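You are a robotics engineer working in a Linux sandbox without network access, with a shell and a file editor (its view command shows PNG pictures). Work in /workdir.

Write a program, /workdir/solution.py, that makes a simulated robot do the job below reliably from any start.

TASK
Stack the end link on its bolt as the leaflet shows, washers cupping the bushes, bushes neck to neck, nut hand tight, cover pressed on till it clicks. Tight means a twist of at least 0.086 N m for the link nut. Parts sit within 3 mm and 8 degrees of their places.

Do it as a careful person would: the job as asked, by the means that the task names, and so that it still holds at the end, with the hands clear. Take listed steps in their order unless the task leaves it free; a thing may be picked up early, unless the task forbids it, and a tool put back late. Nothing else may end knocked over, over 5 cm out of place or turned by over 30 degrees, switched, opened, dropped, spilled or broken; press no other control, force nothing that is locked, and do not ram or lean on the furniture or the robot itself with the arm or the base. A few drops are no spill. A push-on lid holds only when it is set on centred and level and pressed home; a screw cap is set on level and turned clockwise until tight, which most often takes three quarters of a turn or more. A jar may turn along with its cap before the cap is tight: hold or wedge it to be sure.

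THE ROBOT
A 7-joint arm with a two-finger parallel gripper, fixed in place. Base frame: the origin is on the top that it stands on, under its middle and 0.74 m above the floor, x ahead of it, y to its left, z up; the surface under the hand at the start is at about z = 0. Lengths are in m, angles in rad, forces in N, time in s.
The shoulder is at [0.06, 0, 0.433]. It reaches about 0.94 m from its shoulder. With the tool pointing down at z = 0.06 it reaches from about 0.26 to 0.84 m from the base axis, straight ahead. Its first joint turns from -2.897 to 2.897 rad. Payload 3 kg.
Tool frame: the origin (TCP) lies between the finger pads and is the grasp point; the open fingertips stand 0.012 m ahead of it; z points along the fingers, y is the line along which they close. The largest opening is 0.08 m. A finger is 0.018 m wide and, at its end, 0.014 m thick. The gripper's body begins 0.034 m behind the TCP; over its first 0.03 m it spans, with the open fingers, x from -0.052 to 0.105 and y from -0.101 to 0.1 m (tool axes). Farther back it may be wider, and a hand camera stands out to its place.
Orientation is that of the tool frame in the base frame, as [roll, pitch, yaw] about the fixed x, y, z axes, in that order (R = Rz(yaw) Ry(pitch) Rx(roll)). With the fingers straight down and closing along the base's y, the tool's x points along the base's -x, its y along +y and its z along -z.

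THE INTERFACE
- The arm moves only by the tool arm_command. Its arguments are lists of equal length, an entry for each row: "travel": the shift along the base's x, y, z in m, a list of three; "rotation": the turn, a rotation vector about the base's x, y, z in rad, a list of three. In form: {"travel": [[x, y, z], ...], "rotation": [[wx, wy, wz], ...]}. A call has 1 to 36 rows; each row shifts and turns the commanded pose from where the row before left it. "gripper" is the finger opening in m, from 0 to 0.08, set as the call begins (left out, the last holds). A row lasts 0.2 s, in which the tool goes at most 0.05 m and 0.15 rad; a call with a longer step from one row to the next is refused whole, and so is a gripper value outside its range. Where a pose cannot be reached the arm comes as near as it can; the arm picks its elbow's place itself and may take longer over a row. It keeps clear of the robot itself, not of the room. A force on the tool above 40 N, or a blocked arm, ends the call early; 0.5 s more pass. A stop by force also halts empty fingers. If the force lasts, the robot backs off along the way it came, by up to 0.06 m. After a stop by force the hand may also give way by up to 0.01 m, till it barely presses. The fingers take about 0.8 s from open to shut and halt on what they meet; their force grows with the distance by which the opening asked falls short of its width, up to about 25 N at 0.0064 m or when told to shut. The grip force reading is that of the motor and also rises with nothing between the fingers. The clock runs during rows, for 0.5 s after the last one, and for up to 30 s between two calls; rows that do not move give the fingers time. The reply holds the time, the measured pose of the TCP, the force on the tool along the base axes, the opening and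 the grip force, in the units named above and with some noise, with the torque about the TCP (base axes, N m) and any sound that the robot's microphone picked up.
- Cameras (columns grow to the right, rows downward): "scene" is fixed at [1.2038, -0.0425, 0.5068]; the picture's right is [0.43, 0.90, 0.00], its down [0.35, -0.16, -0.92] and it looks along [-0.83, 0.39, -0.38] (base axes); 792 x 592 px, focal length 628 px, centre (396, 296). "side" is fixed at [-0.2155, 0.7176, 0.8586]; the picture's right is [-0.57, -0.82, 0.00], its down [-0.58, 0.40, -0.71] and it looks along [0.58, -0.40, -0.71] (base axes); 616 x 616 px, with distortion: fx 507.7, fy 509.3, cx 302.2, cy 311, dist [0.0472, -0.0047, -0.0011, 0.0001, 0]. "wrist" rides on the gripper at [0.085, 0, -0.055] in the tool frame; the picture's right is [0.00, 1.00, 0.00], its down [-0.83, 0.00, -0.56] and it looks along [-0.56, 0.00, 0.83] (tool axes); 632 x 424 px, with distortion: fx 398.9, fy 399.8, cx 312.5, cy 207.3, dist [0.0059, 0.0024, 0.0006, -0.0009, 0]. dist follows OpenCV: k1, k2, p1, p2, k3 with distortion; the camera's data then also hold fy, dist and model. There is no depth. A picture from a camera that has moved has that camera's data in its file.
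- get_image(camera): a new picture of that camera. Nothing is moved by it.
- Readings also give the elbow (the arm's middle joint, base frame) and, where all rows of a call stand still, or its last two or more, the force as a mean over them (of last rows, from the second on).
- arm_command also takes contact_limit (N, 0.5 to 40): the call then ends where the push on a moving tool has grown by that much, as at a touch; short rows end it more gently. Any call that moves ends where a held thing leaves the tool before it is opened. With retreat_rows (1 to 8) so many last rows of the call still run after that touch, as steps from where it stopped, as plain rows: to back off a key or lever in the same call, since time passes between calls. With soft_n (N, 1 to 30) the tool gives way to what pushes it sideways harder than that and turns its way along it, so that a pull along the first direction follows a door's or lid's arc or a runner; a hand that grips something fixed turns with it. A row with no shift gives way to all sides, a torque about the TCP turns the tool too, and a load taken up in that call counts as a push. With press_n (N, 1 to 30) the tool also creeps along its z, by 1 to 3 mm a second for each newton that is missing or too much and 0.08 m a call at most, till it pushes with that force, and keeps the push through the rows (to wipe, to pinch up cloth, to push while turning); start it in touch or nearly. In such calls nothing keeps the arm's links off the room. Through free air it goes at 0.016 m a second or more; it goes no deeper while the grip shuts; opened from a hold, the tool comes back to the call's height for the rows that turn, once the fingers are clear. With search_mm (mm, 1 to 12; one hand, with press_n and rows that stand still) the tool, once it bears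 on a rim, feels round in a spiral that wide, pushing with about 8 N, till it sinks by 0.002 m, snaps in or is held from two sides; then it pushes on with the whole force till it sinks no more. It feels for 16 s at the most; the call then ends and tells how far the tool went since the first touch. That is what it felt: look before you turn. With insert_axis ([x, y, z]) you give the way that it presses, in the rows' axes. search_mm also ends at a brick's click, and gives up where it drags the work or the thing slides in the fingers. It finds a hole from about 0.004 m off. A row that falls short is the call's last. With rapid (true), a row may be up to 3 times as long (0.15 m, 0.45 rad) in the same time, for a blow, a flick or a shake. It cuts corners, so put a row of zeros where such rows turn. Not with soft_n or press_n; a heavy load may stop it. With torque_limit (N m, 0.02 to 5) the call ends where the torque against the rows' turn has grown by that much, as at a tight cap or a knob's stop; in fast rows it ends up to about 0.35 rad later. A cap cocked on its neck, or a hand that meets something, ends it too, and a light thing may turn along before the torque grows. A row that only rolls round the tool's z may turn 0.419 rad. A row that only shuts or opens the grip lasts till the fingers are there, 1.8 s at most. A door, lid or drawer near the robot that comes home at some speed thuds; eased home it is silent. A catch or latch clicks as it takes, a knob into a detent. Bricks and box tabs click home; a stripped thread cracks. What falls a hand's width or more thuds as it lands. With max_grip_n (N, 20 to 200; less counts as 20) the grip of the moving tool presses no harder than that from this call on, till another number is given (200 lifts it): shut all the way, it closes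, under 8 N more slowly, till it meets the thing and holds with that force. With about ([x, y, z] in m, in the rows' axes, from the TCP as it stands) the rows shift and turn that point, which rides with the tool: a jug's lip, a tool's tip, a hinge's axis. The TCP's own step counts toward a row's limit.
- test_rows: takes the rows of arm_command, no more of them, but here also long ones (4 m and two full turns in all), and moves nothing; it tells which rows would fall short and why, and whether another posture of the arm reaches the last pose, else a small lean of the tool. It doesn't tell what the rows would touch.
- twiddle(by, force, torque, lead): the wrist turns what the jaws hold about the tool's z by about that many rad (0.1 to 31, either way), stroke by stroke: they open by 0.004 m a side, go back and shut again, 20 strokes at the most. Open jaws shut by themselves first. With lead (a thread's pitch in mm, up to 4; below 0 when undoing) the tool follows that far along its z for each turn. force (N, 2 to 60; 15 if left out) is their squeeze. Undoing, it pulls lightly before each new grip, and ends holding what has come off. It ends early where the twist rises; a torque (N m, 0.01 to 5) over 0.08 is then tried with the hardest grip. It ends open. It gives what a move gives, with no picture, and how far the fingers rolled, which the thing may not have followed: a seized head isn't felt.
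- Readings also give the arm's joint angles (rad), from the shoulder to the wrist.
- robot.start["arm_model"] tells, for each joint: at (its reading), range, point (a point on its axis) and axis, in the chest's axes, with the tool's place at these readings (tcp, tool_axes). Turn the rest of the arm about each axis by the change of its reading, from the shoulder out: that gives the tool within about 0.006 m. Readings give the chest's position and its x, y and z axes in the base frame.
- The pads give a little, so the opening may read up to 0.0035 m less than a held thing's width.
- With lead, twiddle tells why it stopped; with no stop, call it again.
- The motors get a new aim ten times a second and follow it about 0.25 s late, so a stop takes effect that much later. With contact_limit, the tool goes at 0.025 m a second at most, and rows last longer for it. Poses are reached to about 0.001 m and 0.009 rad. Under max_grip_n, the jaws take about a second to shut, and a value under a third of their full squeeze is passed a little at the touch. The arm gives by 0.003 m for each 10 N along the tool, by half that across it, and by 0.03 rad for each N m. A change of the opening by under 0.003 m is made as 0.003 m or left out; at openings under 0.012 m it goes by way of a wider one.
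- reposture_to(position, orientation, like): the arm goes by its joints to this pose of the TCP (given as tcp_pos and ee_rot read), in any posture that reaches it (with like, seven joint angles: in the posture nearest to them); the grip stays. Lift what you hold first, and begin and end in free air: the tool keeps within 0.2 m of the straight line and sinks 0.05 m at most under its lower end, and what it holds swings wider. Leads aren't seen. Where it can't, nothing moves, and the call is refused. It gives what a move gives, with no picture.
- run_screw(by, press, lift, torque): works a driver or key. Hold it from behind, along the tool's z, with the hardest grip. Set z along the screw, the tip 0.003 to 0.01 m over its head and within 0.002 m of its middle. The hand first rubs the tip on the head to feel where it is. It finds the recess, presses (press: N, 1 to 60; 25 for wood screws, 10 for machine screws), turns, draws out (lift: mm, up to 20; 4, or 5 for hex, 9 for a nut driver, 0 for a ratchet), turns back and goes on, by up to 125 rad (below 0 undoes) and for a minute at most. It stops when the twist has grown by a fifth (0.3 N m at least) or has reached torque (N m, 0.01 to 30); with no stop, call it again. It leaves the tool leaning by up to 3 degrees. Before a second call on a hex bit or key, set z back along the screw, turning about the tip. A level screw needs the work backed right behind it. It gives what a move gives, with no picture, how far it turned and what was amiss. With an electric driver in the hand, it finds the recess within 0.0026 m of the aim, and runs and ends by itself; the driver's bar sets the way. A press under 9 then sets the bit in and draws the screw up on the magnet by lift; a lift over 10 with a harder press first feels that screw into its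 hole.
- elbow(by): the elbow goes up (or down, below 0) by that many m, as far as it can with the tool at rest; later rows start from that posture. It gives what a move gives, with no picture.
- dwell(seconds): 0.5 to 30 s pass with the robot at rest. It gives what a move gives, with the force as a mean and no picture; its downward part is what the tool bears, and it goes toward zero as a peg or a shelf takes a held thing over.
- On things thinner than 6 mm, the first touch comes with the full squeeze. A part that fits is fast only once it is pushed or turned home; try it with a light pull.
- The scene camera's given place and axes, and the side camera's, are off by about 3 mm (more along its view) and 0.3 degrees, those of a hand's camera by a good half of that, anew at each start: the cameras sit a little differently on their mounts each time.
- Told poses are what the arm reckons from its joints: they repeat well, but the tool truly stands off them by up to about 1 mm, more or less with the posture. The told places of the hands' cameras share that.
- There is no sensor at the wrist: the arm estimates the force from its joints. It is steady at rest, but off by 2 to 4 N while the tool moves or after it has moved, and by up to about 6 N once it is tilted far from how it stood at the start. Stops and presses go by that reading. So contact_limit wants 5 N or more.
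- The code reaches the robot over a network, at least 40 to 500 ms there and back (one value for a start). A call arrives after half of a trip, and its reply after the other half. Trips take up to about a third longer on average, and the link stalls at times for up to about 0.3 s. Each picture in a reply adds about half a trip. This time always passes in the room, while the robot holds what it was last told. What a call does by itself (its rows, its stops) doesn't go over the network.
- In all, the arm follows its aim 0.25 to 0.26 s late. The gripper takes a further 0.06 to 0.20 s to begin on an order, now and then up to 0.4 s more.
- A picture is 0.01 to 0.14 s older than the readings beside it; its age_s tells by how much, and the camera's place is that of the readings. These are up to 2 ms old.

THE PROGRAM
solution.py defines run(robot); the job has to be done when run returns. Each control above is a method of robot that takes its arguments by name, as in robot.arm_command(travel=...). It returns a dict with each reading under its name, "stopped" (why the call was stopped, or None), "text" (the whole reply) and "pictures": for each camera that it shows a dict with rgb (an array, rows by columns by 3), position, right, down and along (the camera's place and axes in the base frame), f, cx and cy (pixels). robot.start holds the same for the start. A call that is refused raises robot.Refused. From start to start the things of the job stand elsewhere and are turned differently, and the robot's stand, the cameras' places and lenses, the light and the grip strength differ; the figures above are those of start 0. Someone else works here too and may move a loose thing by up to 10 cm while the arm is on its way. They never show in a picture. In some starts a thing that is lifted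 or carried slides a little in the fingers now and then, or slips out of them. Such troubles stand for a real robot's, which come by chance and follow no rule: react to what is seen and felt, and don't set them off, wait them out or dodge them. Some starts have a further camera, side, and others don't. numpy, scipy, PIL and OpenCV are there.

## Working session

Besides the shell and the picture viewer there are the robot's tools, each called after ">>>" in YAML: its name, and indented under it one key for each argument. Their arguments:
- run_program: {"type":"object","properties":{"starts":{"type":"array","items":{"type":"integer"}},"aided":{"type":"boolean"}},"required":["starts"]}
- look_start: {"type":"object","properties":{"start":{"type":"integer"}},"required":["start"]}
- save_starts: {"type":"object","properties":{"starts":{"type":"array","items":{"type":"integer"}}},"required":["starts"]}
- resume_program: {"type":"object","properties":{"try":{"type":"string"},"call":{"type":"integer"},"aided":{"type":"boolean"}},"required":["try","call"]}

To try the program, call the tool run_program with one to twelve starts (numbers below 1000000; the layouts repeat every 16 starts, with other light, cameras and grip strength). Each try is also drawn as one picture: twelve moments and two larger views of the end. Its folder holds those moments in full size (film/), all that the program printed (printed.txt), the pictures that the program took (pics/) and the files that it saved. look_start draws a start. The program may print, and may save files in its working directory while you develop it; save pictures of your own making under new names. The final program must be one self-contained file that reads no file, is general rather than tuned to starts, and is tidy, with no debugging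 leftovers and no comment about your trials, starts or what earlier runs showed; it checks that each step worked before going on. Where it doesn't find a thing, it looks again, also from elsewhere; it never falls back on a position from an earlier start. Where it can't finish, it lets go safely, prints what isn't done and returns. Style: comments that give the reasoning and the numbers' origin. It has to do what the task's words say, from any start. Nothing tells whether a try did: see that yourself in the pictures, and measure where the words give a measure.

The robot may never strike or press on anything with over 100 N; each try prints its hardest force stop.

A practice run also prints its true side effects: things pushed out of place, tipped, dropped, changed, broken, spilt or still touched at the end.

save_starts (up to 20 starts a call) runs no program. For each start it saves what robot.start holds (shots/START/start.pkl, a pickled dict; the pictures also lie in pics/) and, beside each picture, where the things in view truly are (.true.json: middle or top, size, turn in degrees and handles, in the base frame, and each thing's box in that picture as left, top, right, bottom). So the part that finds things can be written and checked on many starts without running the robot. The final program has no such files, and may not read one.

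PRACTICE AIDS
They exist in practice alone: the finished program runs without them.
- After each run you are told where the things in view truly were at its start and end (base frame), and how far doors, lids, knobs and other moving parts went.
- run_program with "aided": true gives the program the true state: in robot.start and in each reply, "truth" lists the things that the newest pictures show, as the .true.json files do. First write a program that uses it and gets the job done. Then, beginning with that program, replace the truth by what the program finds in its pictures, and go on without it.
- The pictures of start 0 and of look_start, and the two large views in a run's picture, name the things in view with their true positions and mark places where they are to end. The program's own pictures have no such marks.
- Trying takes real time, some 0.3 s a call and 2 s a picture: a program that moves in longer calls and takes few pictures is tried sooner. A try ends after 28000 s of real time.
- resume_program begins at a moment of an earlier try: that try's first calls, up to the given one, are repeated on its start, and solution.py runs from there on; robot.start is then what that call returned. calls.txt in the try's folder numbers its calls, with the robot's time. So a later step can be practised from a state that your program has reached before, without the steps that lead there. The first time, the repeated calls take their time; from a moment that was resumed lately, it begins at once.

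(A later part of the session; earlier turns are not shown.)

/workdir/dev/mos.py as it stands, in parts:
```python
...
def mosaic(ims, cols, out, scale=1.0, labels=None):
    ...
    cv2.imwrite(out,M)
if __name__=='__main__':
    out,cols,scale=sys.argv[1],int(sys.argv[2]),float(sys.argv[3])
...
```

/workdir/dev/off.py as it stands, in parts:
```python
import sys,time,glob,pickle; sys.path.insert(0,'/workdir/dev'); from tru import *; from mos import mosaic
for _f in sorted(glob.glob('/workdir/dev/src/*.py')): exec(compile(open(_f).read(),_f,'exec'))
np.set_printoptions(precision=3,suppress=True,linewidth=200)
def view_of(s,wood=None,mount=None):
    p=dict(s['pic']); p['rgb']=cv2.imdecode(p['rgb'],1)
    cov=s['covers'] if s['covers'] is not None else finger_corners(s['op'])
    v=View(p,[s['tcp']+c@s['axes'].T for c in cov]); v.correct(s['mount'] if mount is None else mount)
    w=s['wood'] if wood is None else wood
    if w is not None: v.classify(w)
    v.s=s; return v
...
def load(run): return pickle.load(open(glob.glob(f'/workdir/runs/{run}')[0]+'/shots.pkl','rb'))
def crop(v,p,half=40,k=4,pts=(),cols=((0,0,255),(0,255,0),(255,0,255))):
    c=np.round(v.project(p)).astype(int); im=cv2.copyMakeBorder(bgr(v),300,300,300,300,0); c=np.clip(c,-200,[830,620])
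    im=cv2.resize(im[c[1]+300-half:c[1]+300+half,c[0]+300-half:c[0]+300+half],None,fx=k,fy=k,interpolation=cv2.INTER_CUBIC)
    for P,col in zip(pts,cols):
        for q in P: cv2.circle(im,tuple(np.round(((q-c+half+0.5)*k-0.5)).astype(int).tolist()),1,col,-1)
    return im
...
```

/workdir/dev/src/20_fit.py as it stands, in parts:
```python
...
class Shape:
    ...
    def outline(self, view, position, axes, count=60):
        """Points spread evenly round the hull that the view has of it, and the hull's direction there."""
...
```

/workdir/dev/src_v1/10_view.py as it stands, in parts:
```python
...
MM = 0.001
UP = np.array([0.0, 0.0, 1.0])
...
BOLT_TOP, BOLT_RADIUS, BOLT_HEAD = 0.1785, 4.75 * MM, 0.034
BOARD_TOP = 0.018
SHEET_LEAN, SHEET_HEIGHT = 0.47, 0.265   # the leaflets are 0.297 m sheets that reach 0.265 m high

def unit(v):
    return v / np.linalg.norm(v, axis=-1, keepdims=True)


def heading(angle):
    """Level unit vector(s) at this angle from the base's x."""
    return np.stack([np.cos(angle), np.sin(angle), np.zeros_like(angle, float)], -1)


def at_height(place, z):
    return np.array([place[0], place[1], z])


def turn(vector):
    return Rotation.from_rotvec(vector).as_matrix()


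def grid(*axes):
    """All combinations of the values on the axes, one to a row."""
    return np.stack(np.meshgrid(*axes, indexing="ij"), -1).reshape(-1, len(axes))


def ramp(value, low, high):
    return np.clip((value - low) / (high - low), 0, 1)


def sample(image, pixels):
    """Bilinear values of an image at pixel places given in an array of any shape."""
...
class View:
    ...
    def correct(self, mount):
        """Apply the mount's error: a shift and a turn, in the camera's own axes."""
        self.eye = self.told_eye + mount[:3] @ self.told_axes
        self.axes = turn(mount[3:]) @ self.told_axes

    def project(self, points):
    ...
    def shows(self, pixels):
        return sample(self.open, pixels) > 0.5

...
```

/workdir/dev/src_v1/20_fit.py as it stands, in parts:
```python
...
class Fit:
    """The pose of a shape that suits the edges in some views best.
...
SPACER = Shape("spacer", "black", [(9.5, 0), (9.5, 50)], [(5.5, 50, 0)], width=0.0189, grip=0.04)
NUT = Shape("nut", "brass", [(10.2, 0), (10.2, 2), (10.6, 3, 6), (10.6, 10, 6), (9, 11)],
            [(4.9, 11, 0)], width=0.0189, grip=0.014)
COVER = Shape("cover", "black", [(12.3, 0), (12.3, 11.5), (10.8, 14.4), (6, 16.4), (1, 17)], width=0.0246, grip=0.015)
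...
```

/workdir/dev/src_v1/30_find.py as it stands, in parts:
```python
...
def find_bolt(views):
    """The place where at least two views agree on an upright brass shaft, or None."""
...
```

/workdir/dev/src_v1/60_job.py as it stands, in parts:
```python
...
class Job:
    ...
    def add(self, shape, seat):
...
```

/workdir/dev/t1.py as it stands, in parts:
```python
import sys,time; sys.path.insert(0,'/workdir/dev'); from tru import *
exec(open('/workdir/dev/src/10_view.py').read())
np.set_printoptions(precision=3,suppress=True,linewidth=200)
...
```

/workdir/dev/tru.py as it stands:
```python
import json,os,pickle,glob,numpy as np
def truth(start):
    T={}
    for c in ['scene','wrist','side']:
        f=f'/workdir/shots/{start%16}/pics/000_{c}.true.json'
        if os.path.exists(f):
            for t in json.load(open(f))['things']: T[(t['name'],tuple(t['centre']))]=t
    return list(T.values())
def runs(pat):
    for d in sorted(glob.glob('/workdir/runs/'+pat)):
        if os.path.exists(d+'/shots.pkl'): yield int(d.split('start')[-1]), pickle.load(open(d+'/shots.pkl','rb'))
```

```bash
cd /workdir; cat > dev/src/35_parts.py <<'EOF'


# ---------------------------------------------------------------- the board and the loose parts

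CELL = 4 * MM
PEG_MIDDLE = 0.0313   # a washer's middle on its peg, to within 2 mm either way up
FLIP = np.diag([1.0, -1, -1])


def overhead(views, bolt, z, material):
    """A map of the level z within 0.52 m of the bolt: its points, and the share of the material seen at each."""
    cells = np.arange(-130, 131) * CELL
    points = (at_height(bolt, z) + grid(cells, cells, [0])).reshape(len(cells), -1, 3)
    total, count = 0, 0.01
    for view in views:
        pixels = view.project(points)
        shown = view.shows(pixels)
        total, count = total + shown * sample(view.masks[material], pixels), count + shown
    return points, np.float32(total / count)


def find_board(views, bolt):
    """The middle and the axes of the washer board: the reddest 0.17 by 0.12 m patch of wood."""
    points, red = overhead(views, bolt, BOARD_TOP, "board")
    near, angles = grid(*[np.arange(-31, 32) * CELL] * 2, [0]), np.radians(np.arange(0, 180, 3))
    sums = []
    for angle in angles:
        beyond = np.max(np.abs(near @ turn(angle * UP))[:, :2] - BOARD_HALF, 1)
        kernel = np.where(beyond < 0, 1.0, -1.0 * (beyond < 0.02))
        sums.append(cv2.filter2D(red, -1, kernel.reshape(63, 63), borderType=cv2.BORDER_CONSTANT))
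    best, row, column = np.unravel_index(np.argmax(sums), np.shape(sums))
    return points[row, column], turn(angles[best] * UP)


def on_board(board, place):
    middle, axes = board
    return np.all(np.abs((place - middle) @ axes)[:2] < BOARD_HALF)


def likely_places(views, bolt, material, z, size):
    """Where the views agree on a patch of the material of about this radius at the height z, the best first."""
    points, share = overhead(views, bolt, z, material)
    distance = np.linalg.norm(grid(*[np.arange(-12, 13) * CELL] * 2), axis=1).reshape(25, 25)
    disc, ring = distance < 0.8 * size, np.abs(distance - 1.3 * size - CELL) < CELL
    contrast = cv2.filter2D(share, -1, disc / disc.sum() - ring / ring.sum())
    peaks = (contrast == cv2.dilate(contrast, np.ones((5, 5)))) & (contrast > 0.2)
    peaks &= np.linalg.norm(points[..., :2] - bolt[:2], axis=2) > 0.02
    return points[peaks][np.argsort(-contrast[peaks])]


def shares(view, shape, position, axes):
    """The shape's material inside its outline and just outside, and wood inside and farther out.

    None if the view doesn't show the place.
    """
    if not view.shows(view.project(position)):
        return None
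    rim = view.project(position + shape.outline(view, position, axes, 24)[0] @ axes.T)
    if view.shows(rim).mean() < 0.7:
        return None
    out = rim - rim.mean(0)
    out = unit(out) * np.linalg.norm(out, axis=1).min()
    inside, own, wood = [rim - 0.2 * out, rim - 0.45 * out], view.masks[shape.material], view.masks["wood"]
    return (sample(own, inside).mean(), sample(own, rim + 0.35 * out).mean(),
            sample(wood, inside).mean(), sample(wood, rim + 0.7 * out).mean())


def blob_score(view, shape, position, axes):
    """How well the shape's material fills its outline and ends there, with wood round it (0 to 1, or None)."""
    found = shares(view, shape, position, axes)
    return found and max(found[0] - found[1], 0) * ramp(found[3], 0.15, 0.5)


def pointing(direction):
    """Axes whose z is this direction."""
    return Rotation.align_vectors([direction], [UP])[0].as_matrix()


class Part:
    """A loose part as it was last seen: its middle, its axes, and how sure its finding is (0 to 1)."""

    def __init__(self, shape, position, axes=np.eye(3)):
        self.shape, self.position, self.axes = shape, position, axes
        self.score, self.merit, self.inspected, self.bad_routes = 0.0, 0.0, False, []

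    @property
    def upright(self):
        return abs(self.axes[2, 2]) > 0.9999

    @property
    def floor(self):
        """The height of what it lies on or over."""
        lowest = self.position[2] + np.min(self.shape.corners @ self.axes[2])
        return BOARD_TOP if lowest > BOARD_TOP - 0.004 else 0.0

    def top(self, way):
        """The direction of the end that has to come out on top."""
        return self.axes[:, 2] * (way or np.copysign(1, self.axes[2, 2]))

    def measure(self, views, spread, reaches, guesses=None):
        """Fit it with each guess at its axes (else as it lies and upside down), and keep the best."""
        tilt = 0.15 if guesses or not self.upright else 0.0
        # A hexagon repeats after 60 degrees; three first guesses leave it 10 degrees off at most.
        spins, spin = ((0, 0.35, 0.7), 0.2) if self.shape is NUT else ((0,), 0.0)
        guesses = guesses or [axes @ turn(angle * UP) for axes in (self.axes, self.axes @ FLIP) for angle in spins]
        best = max((Fit(views, self.shape, self.position, [spread] * 3 + [tilt, tilt, spin], axes, frame=axes, reaches=reaches)
                    for axes in guesses), key=lambda fit: fit.merit)
        self.position, self.axes, self.merit = best.position, best.axes, best.merit
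        if abs(self.axes[2, 2]) > 0.99:   # within 8 degrees of upright, it stands on its face
            self.axes = turn(np.cross(self.top(0), UP) / np.sinc(np.arccos(min(abs(self.axes[2, 2]), 1)) / np.pi)) @ self.axes
        return best.score

    def rate(self, views):
        """Other things hide a part in some views, so the worse half of them is left out."""
        scores = [blob_score(view, self.shape, self.position, self.axes) for view in views]
        scores = sorted((score for score in scores if score is not None), reverse=True)
        self.score = np.mean((scores + [0, 0])[:max(len(scores) // 2, min(len(views), 2))])

    def is_gone(self, view):
        """Whether the view shows bare wood in its place."""
        found = shares(view, self.shape, self.position, self.axes)
        return found is not None and found[0] < 0.15 and found[2] > 0.8


# First guesses for a fallen part: on either face, aslant and on its side, 30 to 45 degrees apart.
ANY_WAY = [turn(tilt * heading(2 * np.pi * k / count)) for tilt, count in
           ((0, 1), (0.6, 8), (np.pi / 2, 12), (np.pi - 0.6, 8), (np.pi, 1)) for k in range(count)]


def part_at(views, shape, place, guesses=None):
    """The part that the six nearest views show at about this place; its score is 0 if there is none."""
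    part = Part(shape, place)
    scores = [max(blob_score(view, shape, place, axes) or 0 for axes in (guesses or [part.axes])[::3]) for view in views]
    showing = sorted((view for view, score in zip(views, scores) if score > 0.1), key=lambda view: np.linalg.norm(view.eye - place))
    if max(scores) > 0.3:
        # One view can't tell the depth; it is then kept near the first guess.
        part.measure(showing[:6], (4 if len(showing) > 1 else 2) * MM, (12, 6, 3, 2), guesses)
        part.rate(views)
    return part


def find_parts(views, bolt, board, fallen=None):
    """All that looks like a part as it is laid out, or like a part of the shape fallen in any pose."""
    found = []
    for shape in (WASHER, BUSH, SPACER, NUT, COVER):
        z = PEG_MIDDLE if shape is WASHER else shape.height / 2
        found += [part_at(views, shape, place) for place in likely_places(views, bolt, shape.material, z, shape.radius)
                  if on_board(board, place) == (shape is WASHER)]
    if fallen:
        size, tried = np.hypot(fallen.radius, fallen.height / 2), []
        for z in (0.009, 0.009 + BOARD_TOP):
            for place in likely_places(views, bolt, fallen.material, z, size):
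                if (z < BOARD_TOP or on_board(board, place)) and all(np.linalg.norm(place - other) > 0.01 for other in tried):
                    found.append(part_at(views, fallen, place, ANY_WAY))
                    found[-1].merit -= 0.1   # its freedom to tilt gains about that much by itself
                    tried += [place, found[-1].position]
    parts = []
    for part in sorted(found, key=lambda part: -part.score - 0.5 * part.merit):
        if part.score > 0.4 and all(np.linalg.norm(part.position - other.position) > 0.015 for other in parts):
            parts.append(part)
    return parts
EOF
python3 - <<'EOF'
s=open('/workdir/dev/src/10_view.py').read()
s=s.replace("BOARD_TOP = 0.018\n","BOARD_TOP, BOARD_HALF = 0.018, np.array([0.085, 0.06])\n")
open('/workdir/dev/src/10_view.py','w').write(s)
EOF
cat dev/t4.py | head -40; python3 - <<'EOF'
import sys; sys.path.insert(0,'/workdir/dev')
from tru import *
print(truth(0)[:3]); 
for t in truth(0): print(t['name'],t['centre'],t.get('tilt'),t.get('size'))
import pickle
S=pickle.load(open('/workdir/runs/010_start32/shots.pkl','rb')); print(len(S),S[0].keys(),[s['tag'] for s in S],S[-1]['mount'],S[-1]['wood'])
EOF
```

```text
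exec(open('/workdir/dev/off.py').read())
for st,S in runs('010_*'):
    V=[view_of(s,S[-1]['wood']) for s in S]; b=find_bolt(V[:14])
    f=Fit(V[7:],bolt_shape(0.05),at_height(b,0),[.005,.005,.001,0,0,0],mount_spread=[.002]*3+[.0035]*3,reaches=(14,8,5,3,2))
    b=f.position
    for v in V: v.correct(f.mount)
    t=time.time(); P=find_parts(V[:14],b); t=time.time()-t; T=[x for x in truth(st) if x['name'] not in('leaflet','washer board','side view leaflet')]
    o=[]; used=set()
    for p in P:
        k=p.shape.name.split(',')[0]; c=[(np.hypot(*(p.position[:2]-x['centre'][:2])),i) for i,x in enumerate(T) if k in x['name'] and (k!='nut' or 'link' in x['name'])]
        d,i=min(c) if c else (9,-1)
        if d<0.008: used.add(i)
        o.append('%s%.2f'%(k[0],p.score)+('' if d<0.003 else '(%.0f)'%(d*1000) if d<0.008 else '!'+str(p.position[:2])*bool(T)))
    print(st,round(t,1),' '.join(o),'MISSED',[x['name'] for i,x in enumerate(T) if i not in used])
    t=time.time(); c,a=find_board(V[:14],b); print('    board',c[:2],np.degrees(a).round(),round(time.time()-t,1),end=' sheets ')
    t=time.time()
    for A,B,back in find_sheets(V[:14],b[:2]): print(((A+B)/2+back*0.0965)[:2],'w',np.linalg.norm(A-B).round(2),(np.degrees(np.arctan2(back[1],back[0]))-90).round(),end=' ')
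    print(LEAF.get(st%16),round(time.time()-t,1))
[{'name': 'cup washer', 'centre': [0.214, 0.247, 0.033], 'size': [0.032, 0.032, 0.006], 'yaw': -14.0, 'tilt': 0, 'foot_top_z': [0.03, 0.036], 'box': [365, 378, 381, 391]}, {'name': 'link bush', 'centre': [0.602, 0.425, 0.01], 'size': [0.03, 0.03, 0.019], 'yaw': -1.0, 'tilt': 0, 'foot_top_z': [0.0, 0.019], 'box': [199, 309, 213, 322]}, {'name': 'link bush', 'centre': [0.686, 0.137, 0.01], 'size': [0.03, 0.03, 0.019], 'yaw': -20.0, 'tilt': 180, 'foot_top_z': [0.0, 0.019]}]
cup washer [0.214, 0.247, 0.033] 0 [0.032, 0.032, 0.006]
link bush [0.602, 0.425, 0.01] 0 [0.03, 0.03, 0.019]
link bush [0.686, 0.137, 0.01] 180 [0.03, 0.03, 0.019]
cup washer [0.23, 0.309, 0.029] 180 [0.032, 0.032, 0.006]
link spacer [0.67, 0.314, 0.025] 0 [0.019, 0.019, 0.05]
cup washer [0.317, 0.287, 0.033] 0 [0.032, 0.032, 0.006]
link bush [0.449, 0.402, 0.01] 0 [0.03, 0.03, 0.019]
link bush [0.656, 0.269, 0.01] 180 [0.03, 0.03, 0.019]
cup washer [0.301, 0.225, 0.029] 180 [0.032, 0.032, 0.006]
link nut [0.527, 0.138, 0.006] 0 [0.021, 0.02, 0.011]
nut cover [0.721, 0.371, 0.009] 0 [0.026, 0.026, 0.017]
leaflet [0.343, 0.54, 0.133] 0 [0.42, 0.193, 0.265]
washer board [0.266, 0.267, 0.018] 0 [0.17, 0.12, 0.036]
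24 dict_keys(['pic', 'tcp', 'axes', 'op', 'q', 'mount', 'wood', 'covers', 'time', 'truth', 'tag', 'note']) ['run', 'run', 'run', 'run', 'run', 'run', 'run', 'run', 'run', 'run', 'run', 'run', 'run', 'run', 'run', 'run', 'run', 'run', 'run', 'run', 'run', 'run', 'run', 'run'] [0. 0. 0. 0. 0. 0.] [0.14214659 0.27518868]
```

```bash
cd /workdir; cat > dev/t4.py <<'EOF'
exec(open('/workdir/dev/off.py').read().replace("sorted(glob.glob('/workdir/dev/src/*.py'))","sorted(glob.glob('/workdir/dev/src/*.py'))[:5]"))
def check(st,V,b,fallen=None):
    t=time.time(); board=find_board(V,b); P=find_parts(V,b,board,fallen); t=time.time()-t; T=[x for x in truth(st) if x['name'] not in('leaflet','washer board','side view leaflet')]
    o=[]; used=set()
    for p in P:
        k=p.shape.name; c=[(np.hypot(*(p.position[:2]-x['centre'][:2])),i) for i,x in enumerate(T) if k in x['name'] and (k!='nut' or 'link' in x['name'])]
        d,i=min(c) if c else (9,-1)
        wrong=d<0.008 and k!='spacer' and (T[i]['tilt']>90)!=(p.axes[2,2]<0)
        if d<0.008: used.add(i)
        o.append('%s%.2f/%.1f'%(k[0],p.score,p.merit)+'W'*int(wrong)+('' if p.upright else 'T%.1f'%np.arccos(p.axes[2,2]))+('' if d<0.003 else '(%.0f)'%(d*1000) if d<0.008 else '!'+str(p.position)*bool(T)))
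    print(st,round(t,1),' '.join(o),'MISSED',[x['name'] for i,x in enumerate(T) if i not in used]); return P
if __name__=='__main__':
  for st,S in runs('010_*'):
    V=[view_of(s,S[-1]['wood']) for s in S]; b=find_bolt(V[:14])
    f=Fit(V[7:],BOLT,at_height(b,BOLT_TOP/2),[.005,.005,.001,0,0,0],mount_spread=[.002]*3+[.0035]*3,reaches=(14,8,5,3,2))
    b=at_height(f.position,0)
    for v in V: v.correct(f.mount)
    check(st,V[:14]+V[18:],b)
  for st,S in runs('011_*'):
    V=[view_of(s,S[21]['wood'],S[21]['mount']) for s in S[:21]]; b=at_height(find_bolt(V[7:]),0); check(st,V,b)
EOF
python3 dev/t4.py
```

```text
32 4.9 s0.97/2.3 b1.00/2.2 b0.97/2.1 w1.00/2.0 b1.00/2.0 w1.00/1.8 b1.00/1.7 w1.00/1.7 n1.00/1.7 w1.00/1.6 c0.92/1.6 c0.65/0.8![0.671 0.314 0.007] c0.55/0.9![0.4   0.31  0.002] MISSED []
34 5.4 w0.98/1.9 b1.00/1.8 w1.00/1.8 b1.00/1.7 s0.90/1.9 b1.00/1.7 b1.00/1.6 w0.94/1.7 n1.00/1.5 c0.94/1.6 w0.92/1.6 c0.44/0.7![0.504 0.063 0.004] c0.43/0.6![ 0.073 -0.1    0.005] MISSED []
35 5.8 w1.00/2.0 b0.95/2.0 b1.00/1.9 b1.00/1.9 s0.97/1.9 w1.00/1.8 w1.00/1.7 b1.00/1.7 n1.00/1.6 w1.00/1.5 c0.87/1.8 c0.64/0.9![ 0.667 -0.205  0.006] c0.60/0.8![ 0.45  -0.241  0.003] MISSED []
36 8.4 b1.00/2.0 b1.00/1.9 b1.00/1.9 s0.83/2.2 b1.00/1.8 w0.99/1.7 w1.00/1.7 w0.94/1.7 c0.99/1.6 n0.99/1.5 w0.90/1.6 c0.52/0.8![ 0.403 -0.023  0.001] c0.54/0.7![0.608 0.167 0.007] c0.53/0.6![ 0.556 -0.169  0.012] c0.60/0.4![ 0.184 -0.081  0.003] c0.48/0.6![0.482 0.052 0.   ] c0.54/0.4![0.072 0.235 0.014] c0.42/0.4![ 0.13  -0.288  0.01 ] c0.41/0.2![0.072 0.165 0.014] c0.42/0.1![ 0.072 -0.134  0.012] MISSED []
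37 5.3 b0.99/2.0 s0.94/2.1 b1.00/1.7 w1.00/1.7 b1.00/1.6 b1.00/1.6 w1.00/1.5 w0.99/1.4 w1.00/1.4 c0.91/1.6 n0.99/1.3 c0.63/0.9![0.594 0.151 0.006] c0.50/0.8![0.452 0.26  0.01 ] MISSED []
39 5.1 b1.00/1.5 b1.00/1.5 w1.00/1.5 b0.98/1.6 w1.00/1.5 w0.99/1.5 w0.93/1.4 b0.95/1.3 s0.79/1.6 c0.68/1.8 n0.73/0.9 c0.58/0.9![ 0.456 -0.076  0.007] c0.61/0.7![0.502 0.064 0.   ] c0.47/0.6![0.099 0.18  0.009] c0.52/0.5![ 0.482 -0.261  0.013] c0.51/0.5![ 0.284 -0.125  0.005] s0.49/0.3![0.491 0.063 0.023] c0.46/0.0![ 0.196 -0.073  0.003] MISSED []
40 6.5 b0.99/2.0 s0.97/2.0 b1.00/1.8 b1.00/1.8 n1.00/1.8 w1.00/1.7 w0.97/1.7 c0.94/1.6 w1.00/1.5 b0.98/1.5W w0.91/1.5 c0.67/0.7![ 0.459 -0.423  0.005] c0.63/0.8![ 0.449 -0.309 -0.002] c0.56/0.3![-0.107 -0.138  0.004] c0.49/0.4![ 0.086 -0.1    0.011] s0.43/0.3![ 0.442 -0.304  0.018] c0.42/0.3![ 0.004 -0.138  0.008] c0.44/0.3![0.915 0.149 0.008] MISSED []
41 6.5 s0.87/2.4 b1.00/2.1 b0.98/2.0 w1.00/1.9 b1.00/1.9 w1.00/1.8 w1.00/1.8 w1.00/1.8 n0.99/1.5 b1.00/1.5 c0.90/1.6 c0.57/0.9![0.449 0.26  0.006] MISSED []
42 4.9 b1.00/2.1(3) w1.00/1.8 b1.00/1.8(3) b1.00/1.8 n1.00/1.8 s0.92/1.9 b1.00/1.6 w0.99/1.5 w1.00/1.4W c0.92/1.5 w0.94/1.3 c0.65/1.0![0.423 0.186 0.002] c0.47/0.8![0.453 0.257 0.01 ] c0.43/0.8![0.501 0.259 0.012] c0.47/0.6![0.451 0.218 0.008] MISSED []
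43 5.1 b1.00/1.9(3) b1.00/1.8 s0.95/1.8 w1.00/1.7 b1.00/1.7 w0.97/1.8 b0.99/1.7 n1.00/1.6 w1.00/1.5 c0.92/1.6 w0.90/1.5 c0.40/0.6![0.572 0.135 0.002] MISSED []
45 4.6 b1.00/2.0(3) b1.00/1.9 b1.00/1.8 s0.92/1.9 w1.00/1.7 b1.00/1.7 n1.00/1.7 w1.00/1.6 w0.97/1.6 w0.93/1.6(3) c0.89/1.6 c0.61/0.8![0.301 0.311 0.   ] c0.64/0.8![0.462 0.363 0.004] c0.42/0.6![0.301 0.271 0.004] c0.42/0.5![0.352 0.312 0.011] MISSED []
47 5.3 b1.00/2.1! n1.00/2.1! b1.00/2.0! w1.00/2.0! b1.00/2.0! w1.00/1.9! s0.97/2.0! b1.00/1.8! w1.00/1.6! w0.96/1.7! c0.95/1.5! c0.45/0.8! MISSED []
48 5.0 w1.00/2.1 b1.00/2.1 b0.99/2.1 s0.96/2.1 w1.00/1.8 b1.00/1.8 n1.00/1.7 b1.00/1.7 w1.00/1.6 c0.97/1.6 w0.98/1.5 c0.65/0.8![0.672 0.316 0.006] c0.52/0.7![0.402 0.31  0.01 ] c0.41/0.6![0.451 0.312 0.015] MISSED []
51 6.2 b0.99/1.9 w1.00/1.9 w1.00/1.9 w1.00/1.8 b0.99/1.8 b1.00/1.8 b0.86/2.0 w0.99/1.7 s0.83/2.0 n1.00/1.5 c0.79/0.7![ 0.532 -0.31   0.004] c0.62/0.8![ 0.445 -0.24  -0.001] c0.52/0.8![ 0.664 -0.205  0.008] s0.52/0.6![ 0.166 -0.051  0.024] c0.53/0.5![ 0.653 -0.027  0.01 ] c0.52/0.5![ 0.59  -0.174 -0.002] c0.46/0.5![ 0.344 -0.411 -0.003] MISSED ['nut cover']
53 4.6 b0.99/2.2 s0.97/2.0 b1.00/1.9 b1.00/1.9 b1.00/1.8 w1.00/1.8 w1.00/1.7 w1.00/1.6 c0.94/1.7 n1.00/1.5 w1.00/1.5 c0.70/0.7![0.596 0.149 0.005] c0.48/0.8![0.452 0.26  0.006] s0.40/0.6![0.786 0.173 0.012] MISSED []
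55 5.6 b1.00/2.1 b1.00/1.8 b0.99/1.8 b1.00/1.7 w1.00/1.7 w1.00/1.7 w1.00/1.7 s0.91/1.7 w0.97/1.5 c0.78/1.5 n0.93/1.1 c0.65/0.6![ 0.455 -0.079  0.007] c0.51/0.8![0.501 0.062 0.005] c0.42/0.5![ 0.482 -0.269  0.009] c0.53/0.2![0.074 0.209 0.015] c0.44/0.1![ 0.076 -0.144  0.014] MISSED []
```

```bash
cd /workdir; cat > dev/t14.py <<'EOF'
__name__='x'; exec(open('/workdir/dev/t4.py').read())
ims=[]
for run,name,sh in (('011_start51','nut cover',COVER),('011_start55','link nut',NUT)):
    S=load(run); st=int(run[-2:]); V=[view_of(s,S[21]['wood'],S[21]['mount']) for s in S[:21]]; b=at_height(find_bolt(V[7:]),0)
    p=np.array([t['centre'] for t in truth(st) if t['name']==name][0]); print(p,[q for q in likely_places(V,b,sh.material,sh.height/2,sh.radius) if np.linalg.norm(q-p)<0.03])
    print([None if (x:=blob_score(v,sh,p,np.eye(3))) is None else round(float(x),2) for v in V])
    q=part_at(V,sh,p); print(q.position,q.score,q.merit)
    n=0
    for v in V:
        if v.shows(v.project(p)) and n<8:
            n+=1; ims.append(crop(v,p,40,3)); v.rgb=np.uint8(255*np.dstack([v.masks[sh.material]]*3)); ims.append(crop(v,p,40,3))
mosaic(ims,8,'dev/m.png',1)
EOF
python3 dev/t14.py
```

```text
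[ 0.541 -0.312  0.009] [array([ 0.531, -0.309,  0.009])]
[None, 0.59, 0.58, 0.59, None, None, None, None, None, None, 0.55, 0.38, 0.55, 0.53, 0.55, 0.57, 0.43, 0.65, 0.61, 0.64, 0.62]
[ 0.54  -0.312  0.008] 0.6325086 1.2035091590824807
[ 0.237 -0.191  0.006] [array([ 0.239, -0.191,  0.005])]
[0.82, None, None, None, None, 0.79, 0.77, 0.74, 0.72, 0.57, None, None, None, None, None, None, None, None, None, 0.88, 0.94]
[ 0.237 -0.192  0.003] 0.93275416 1.097169485174201
```

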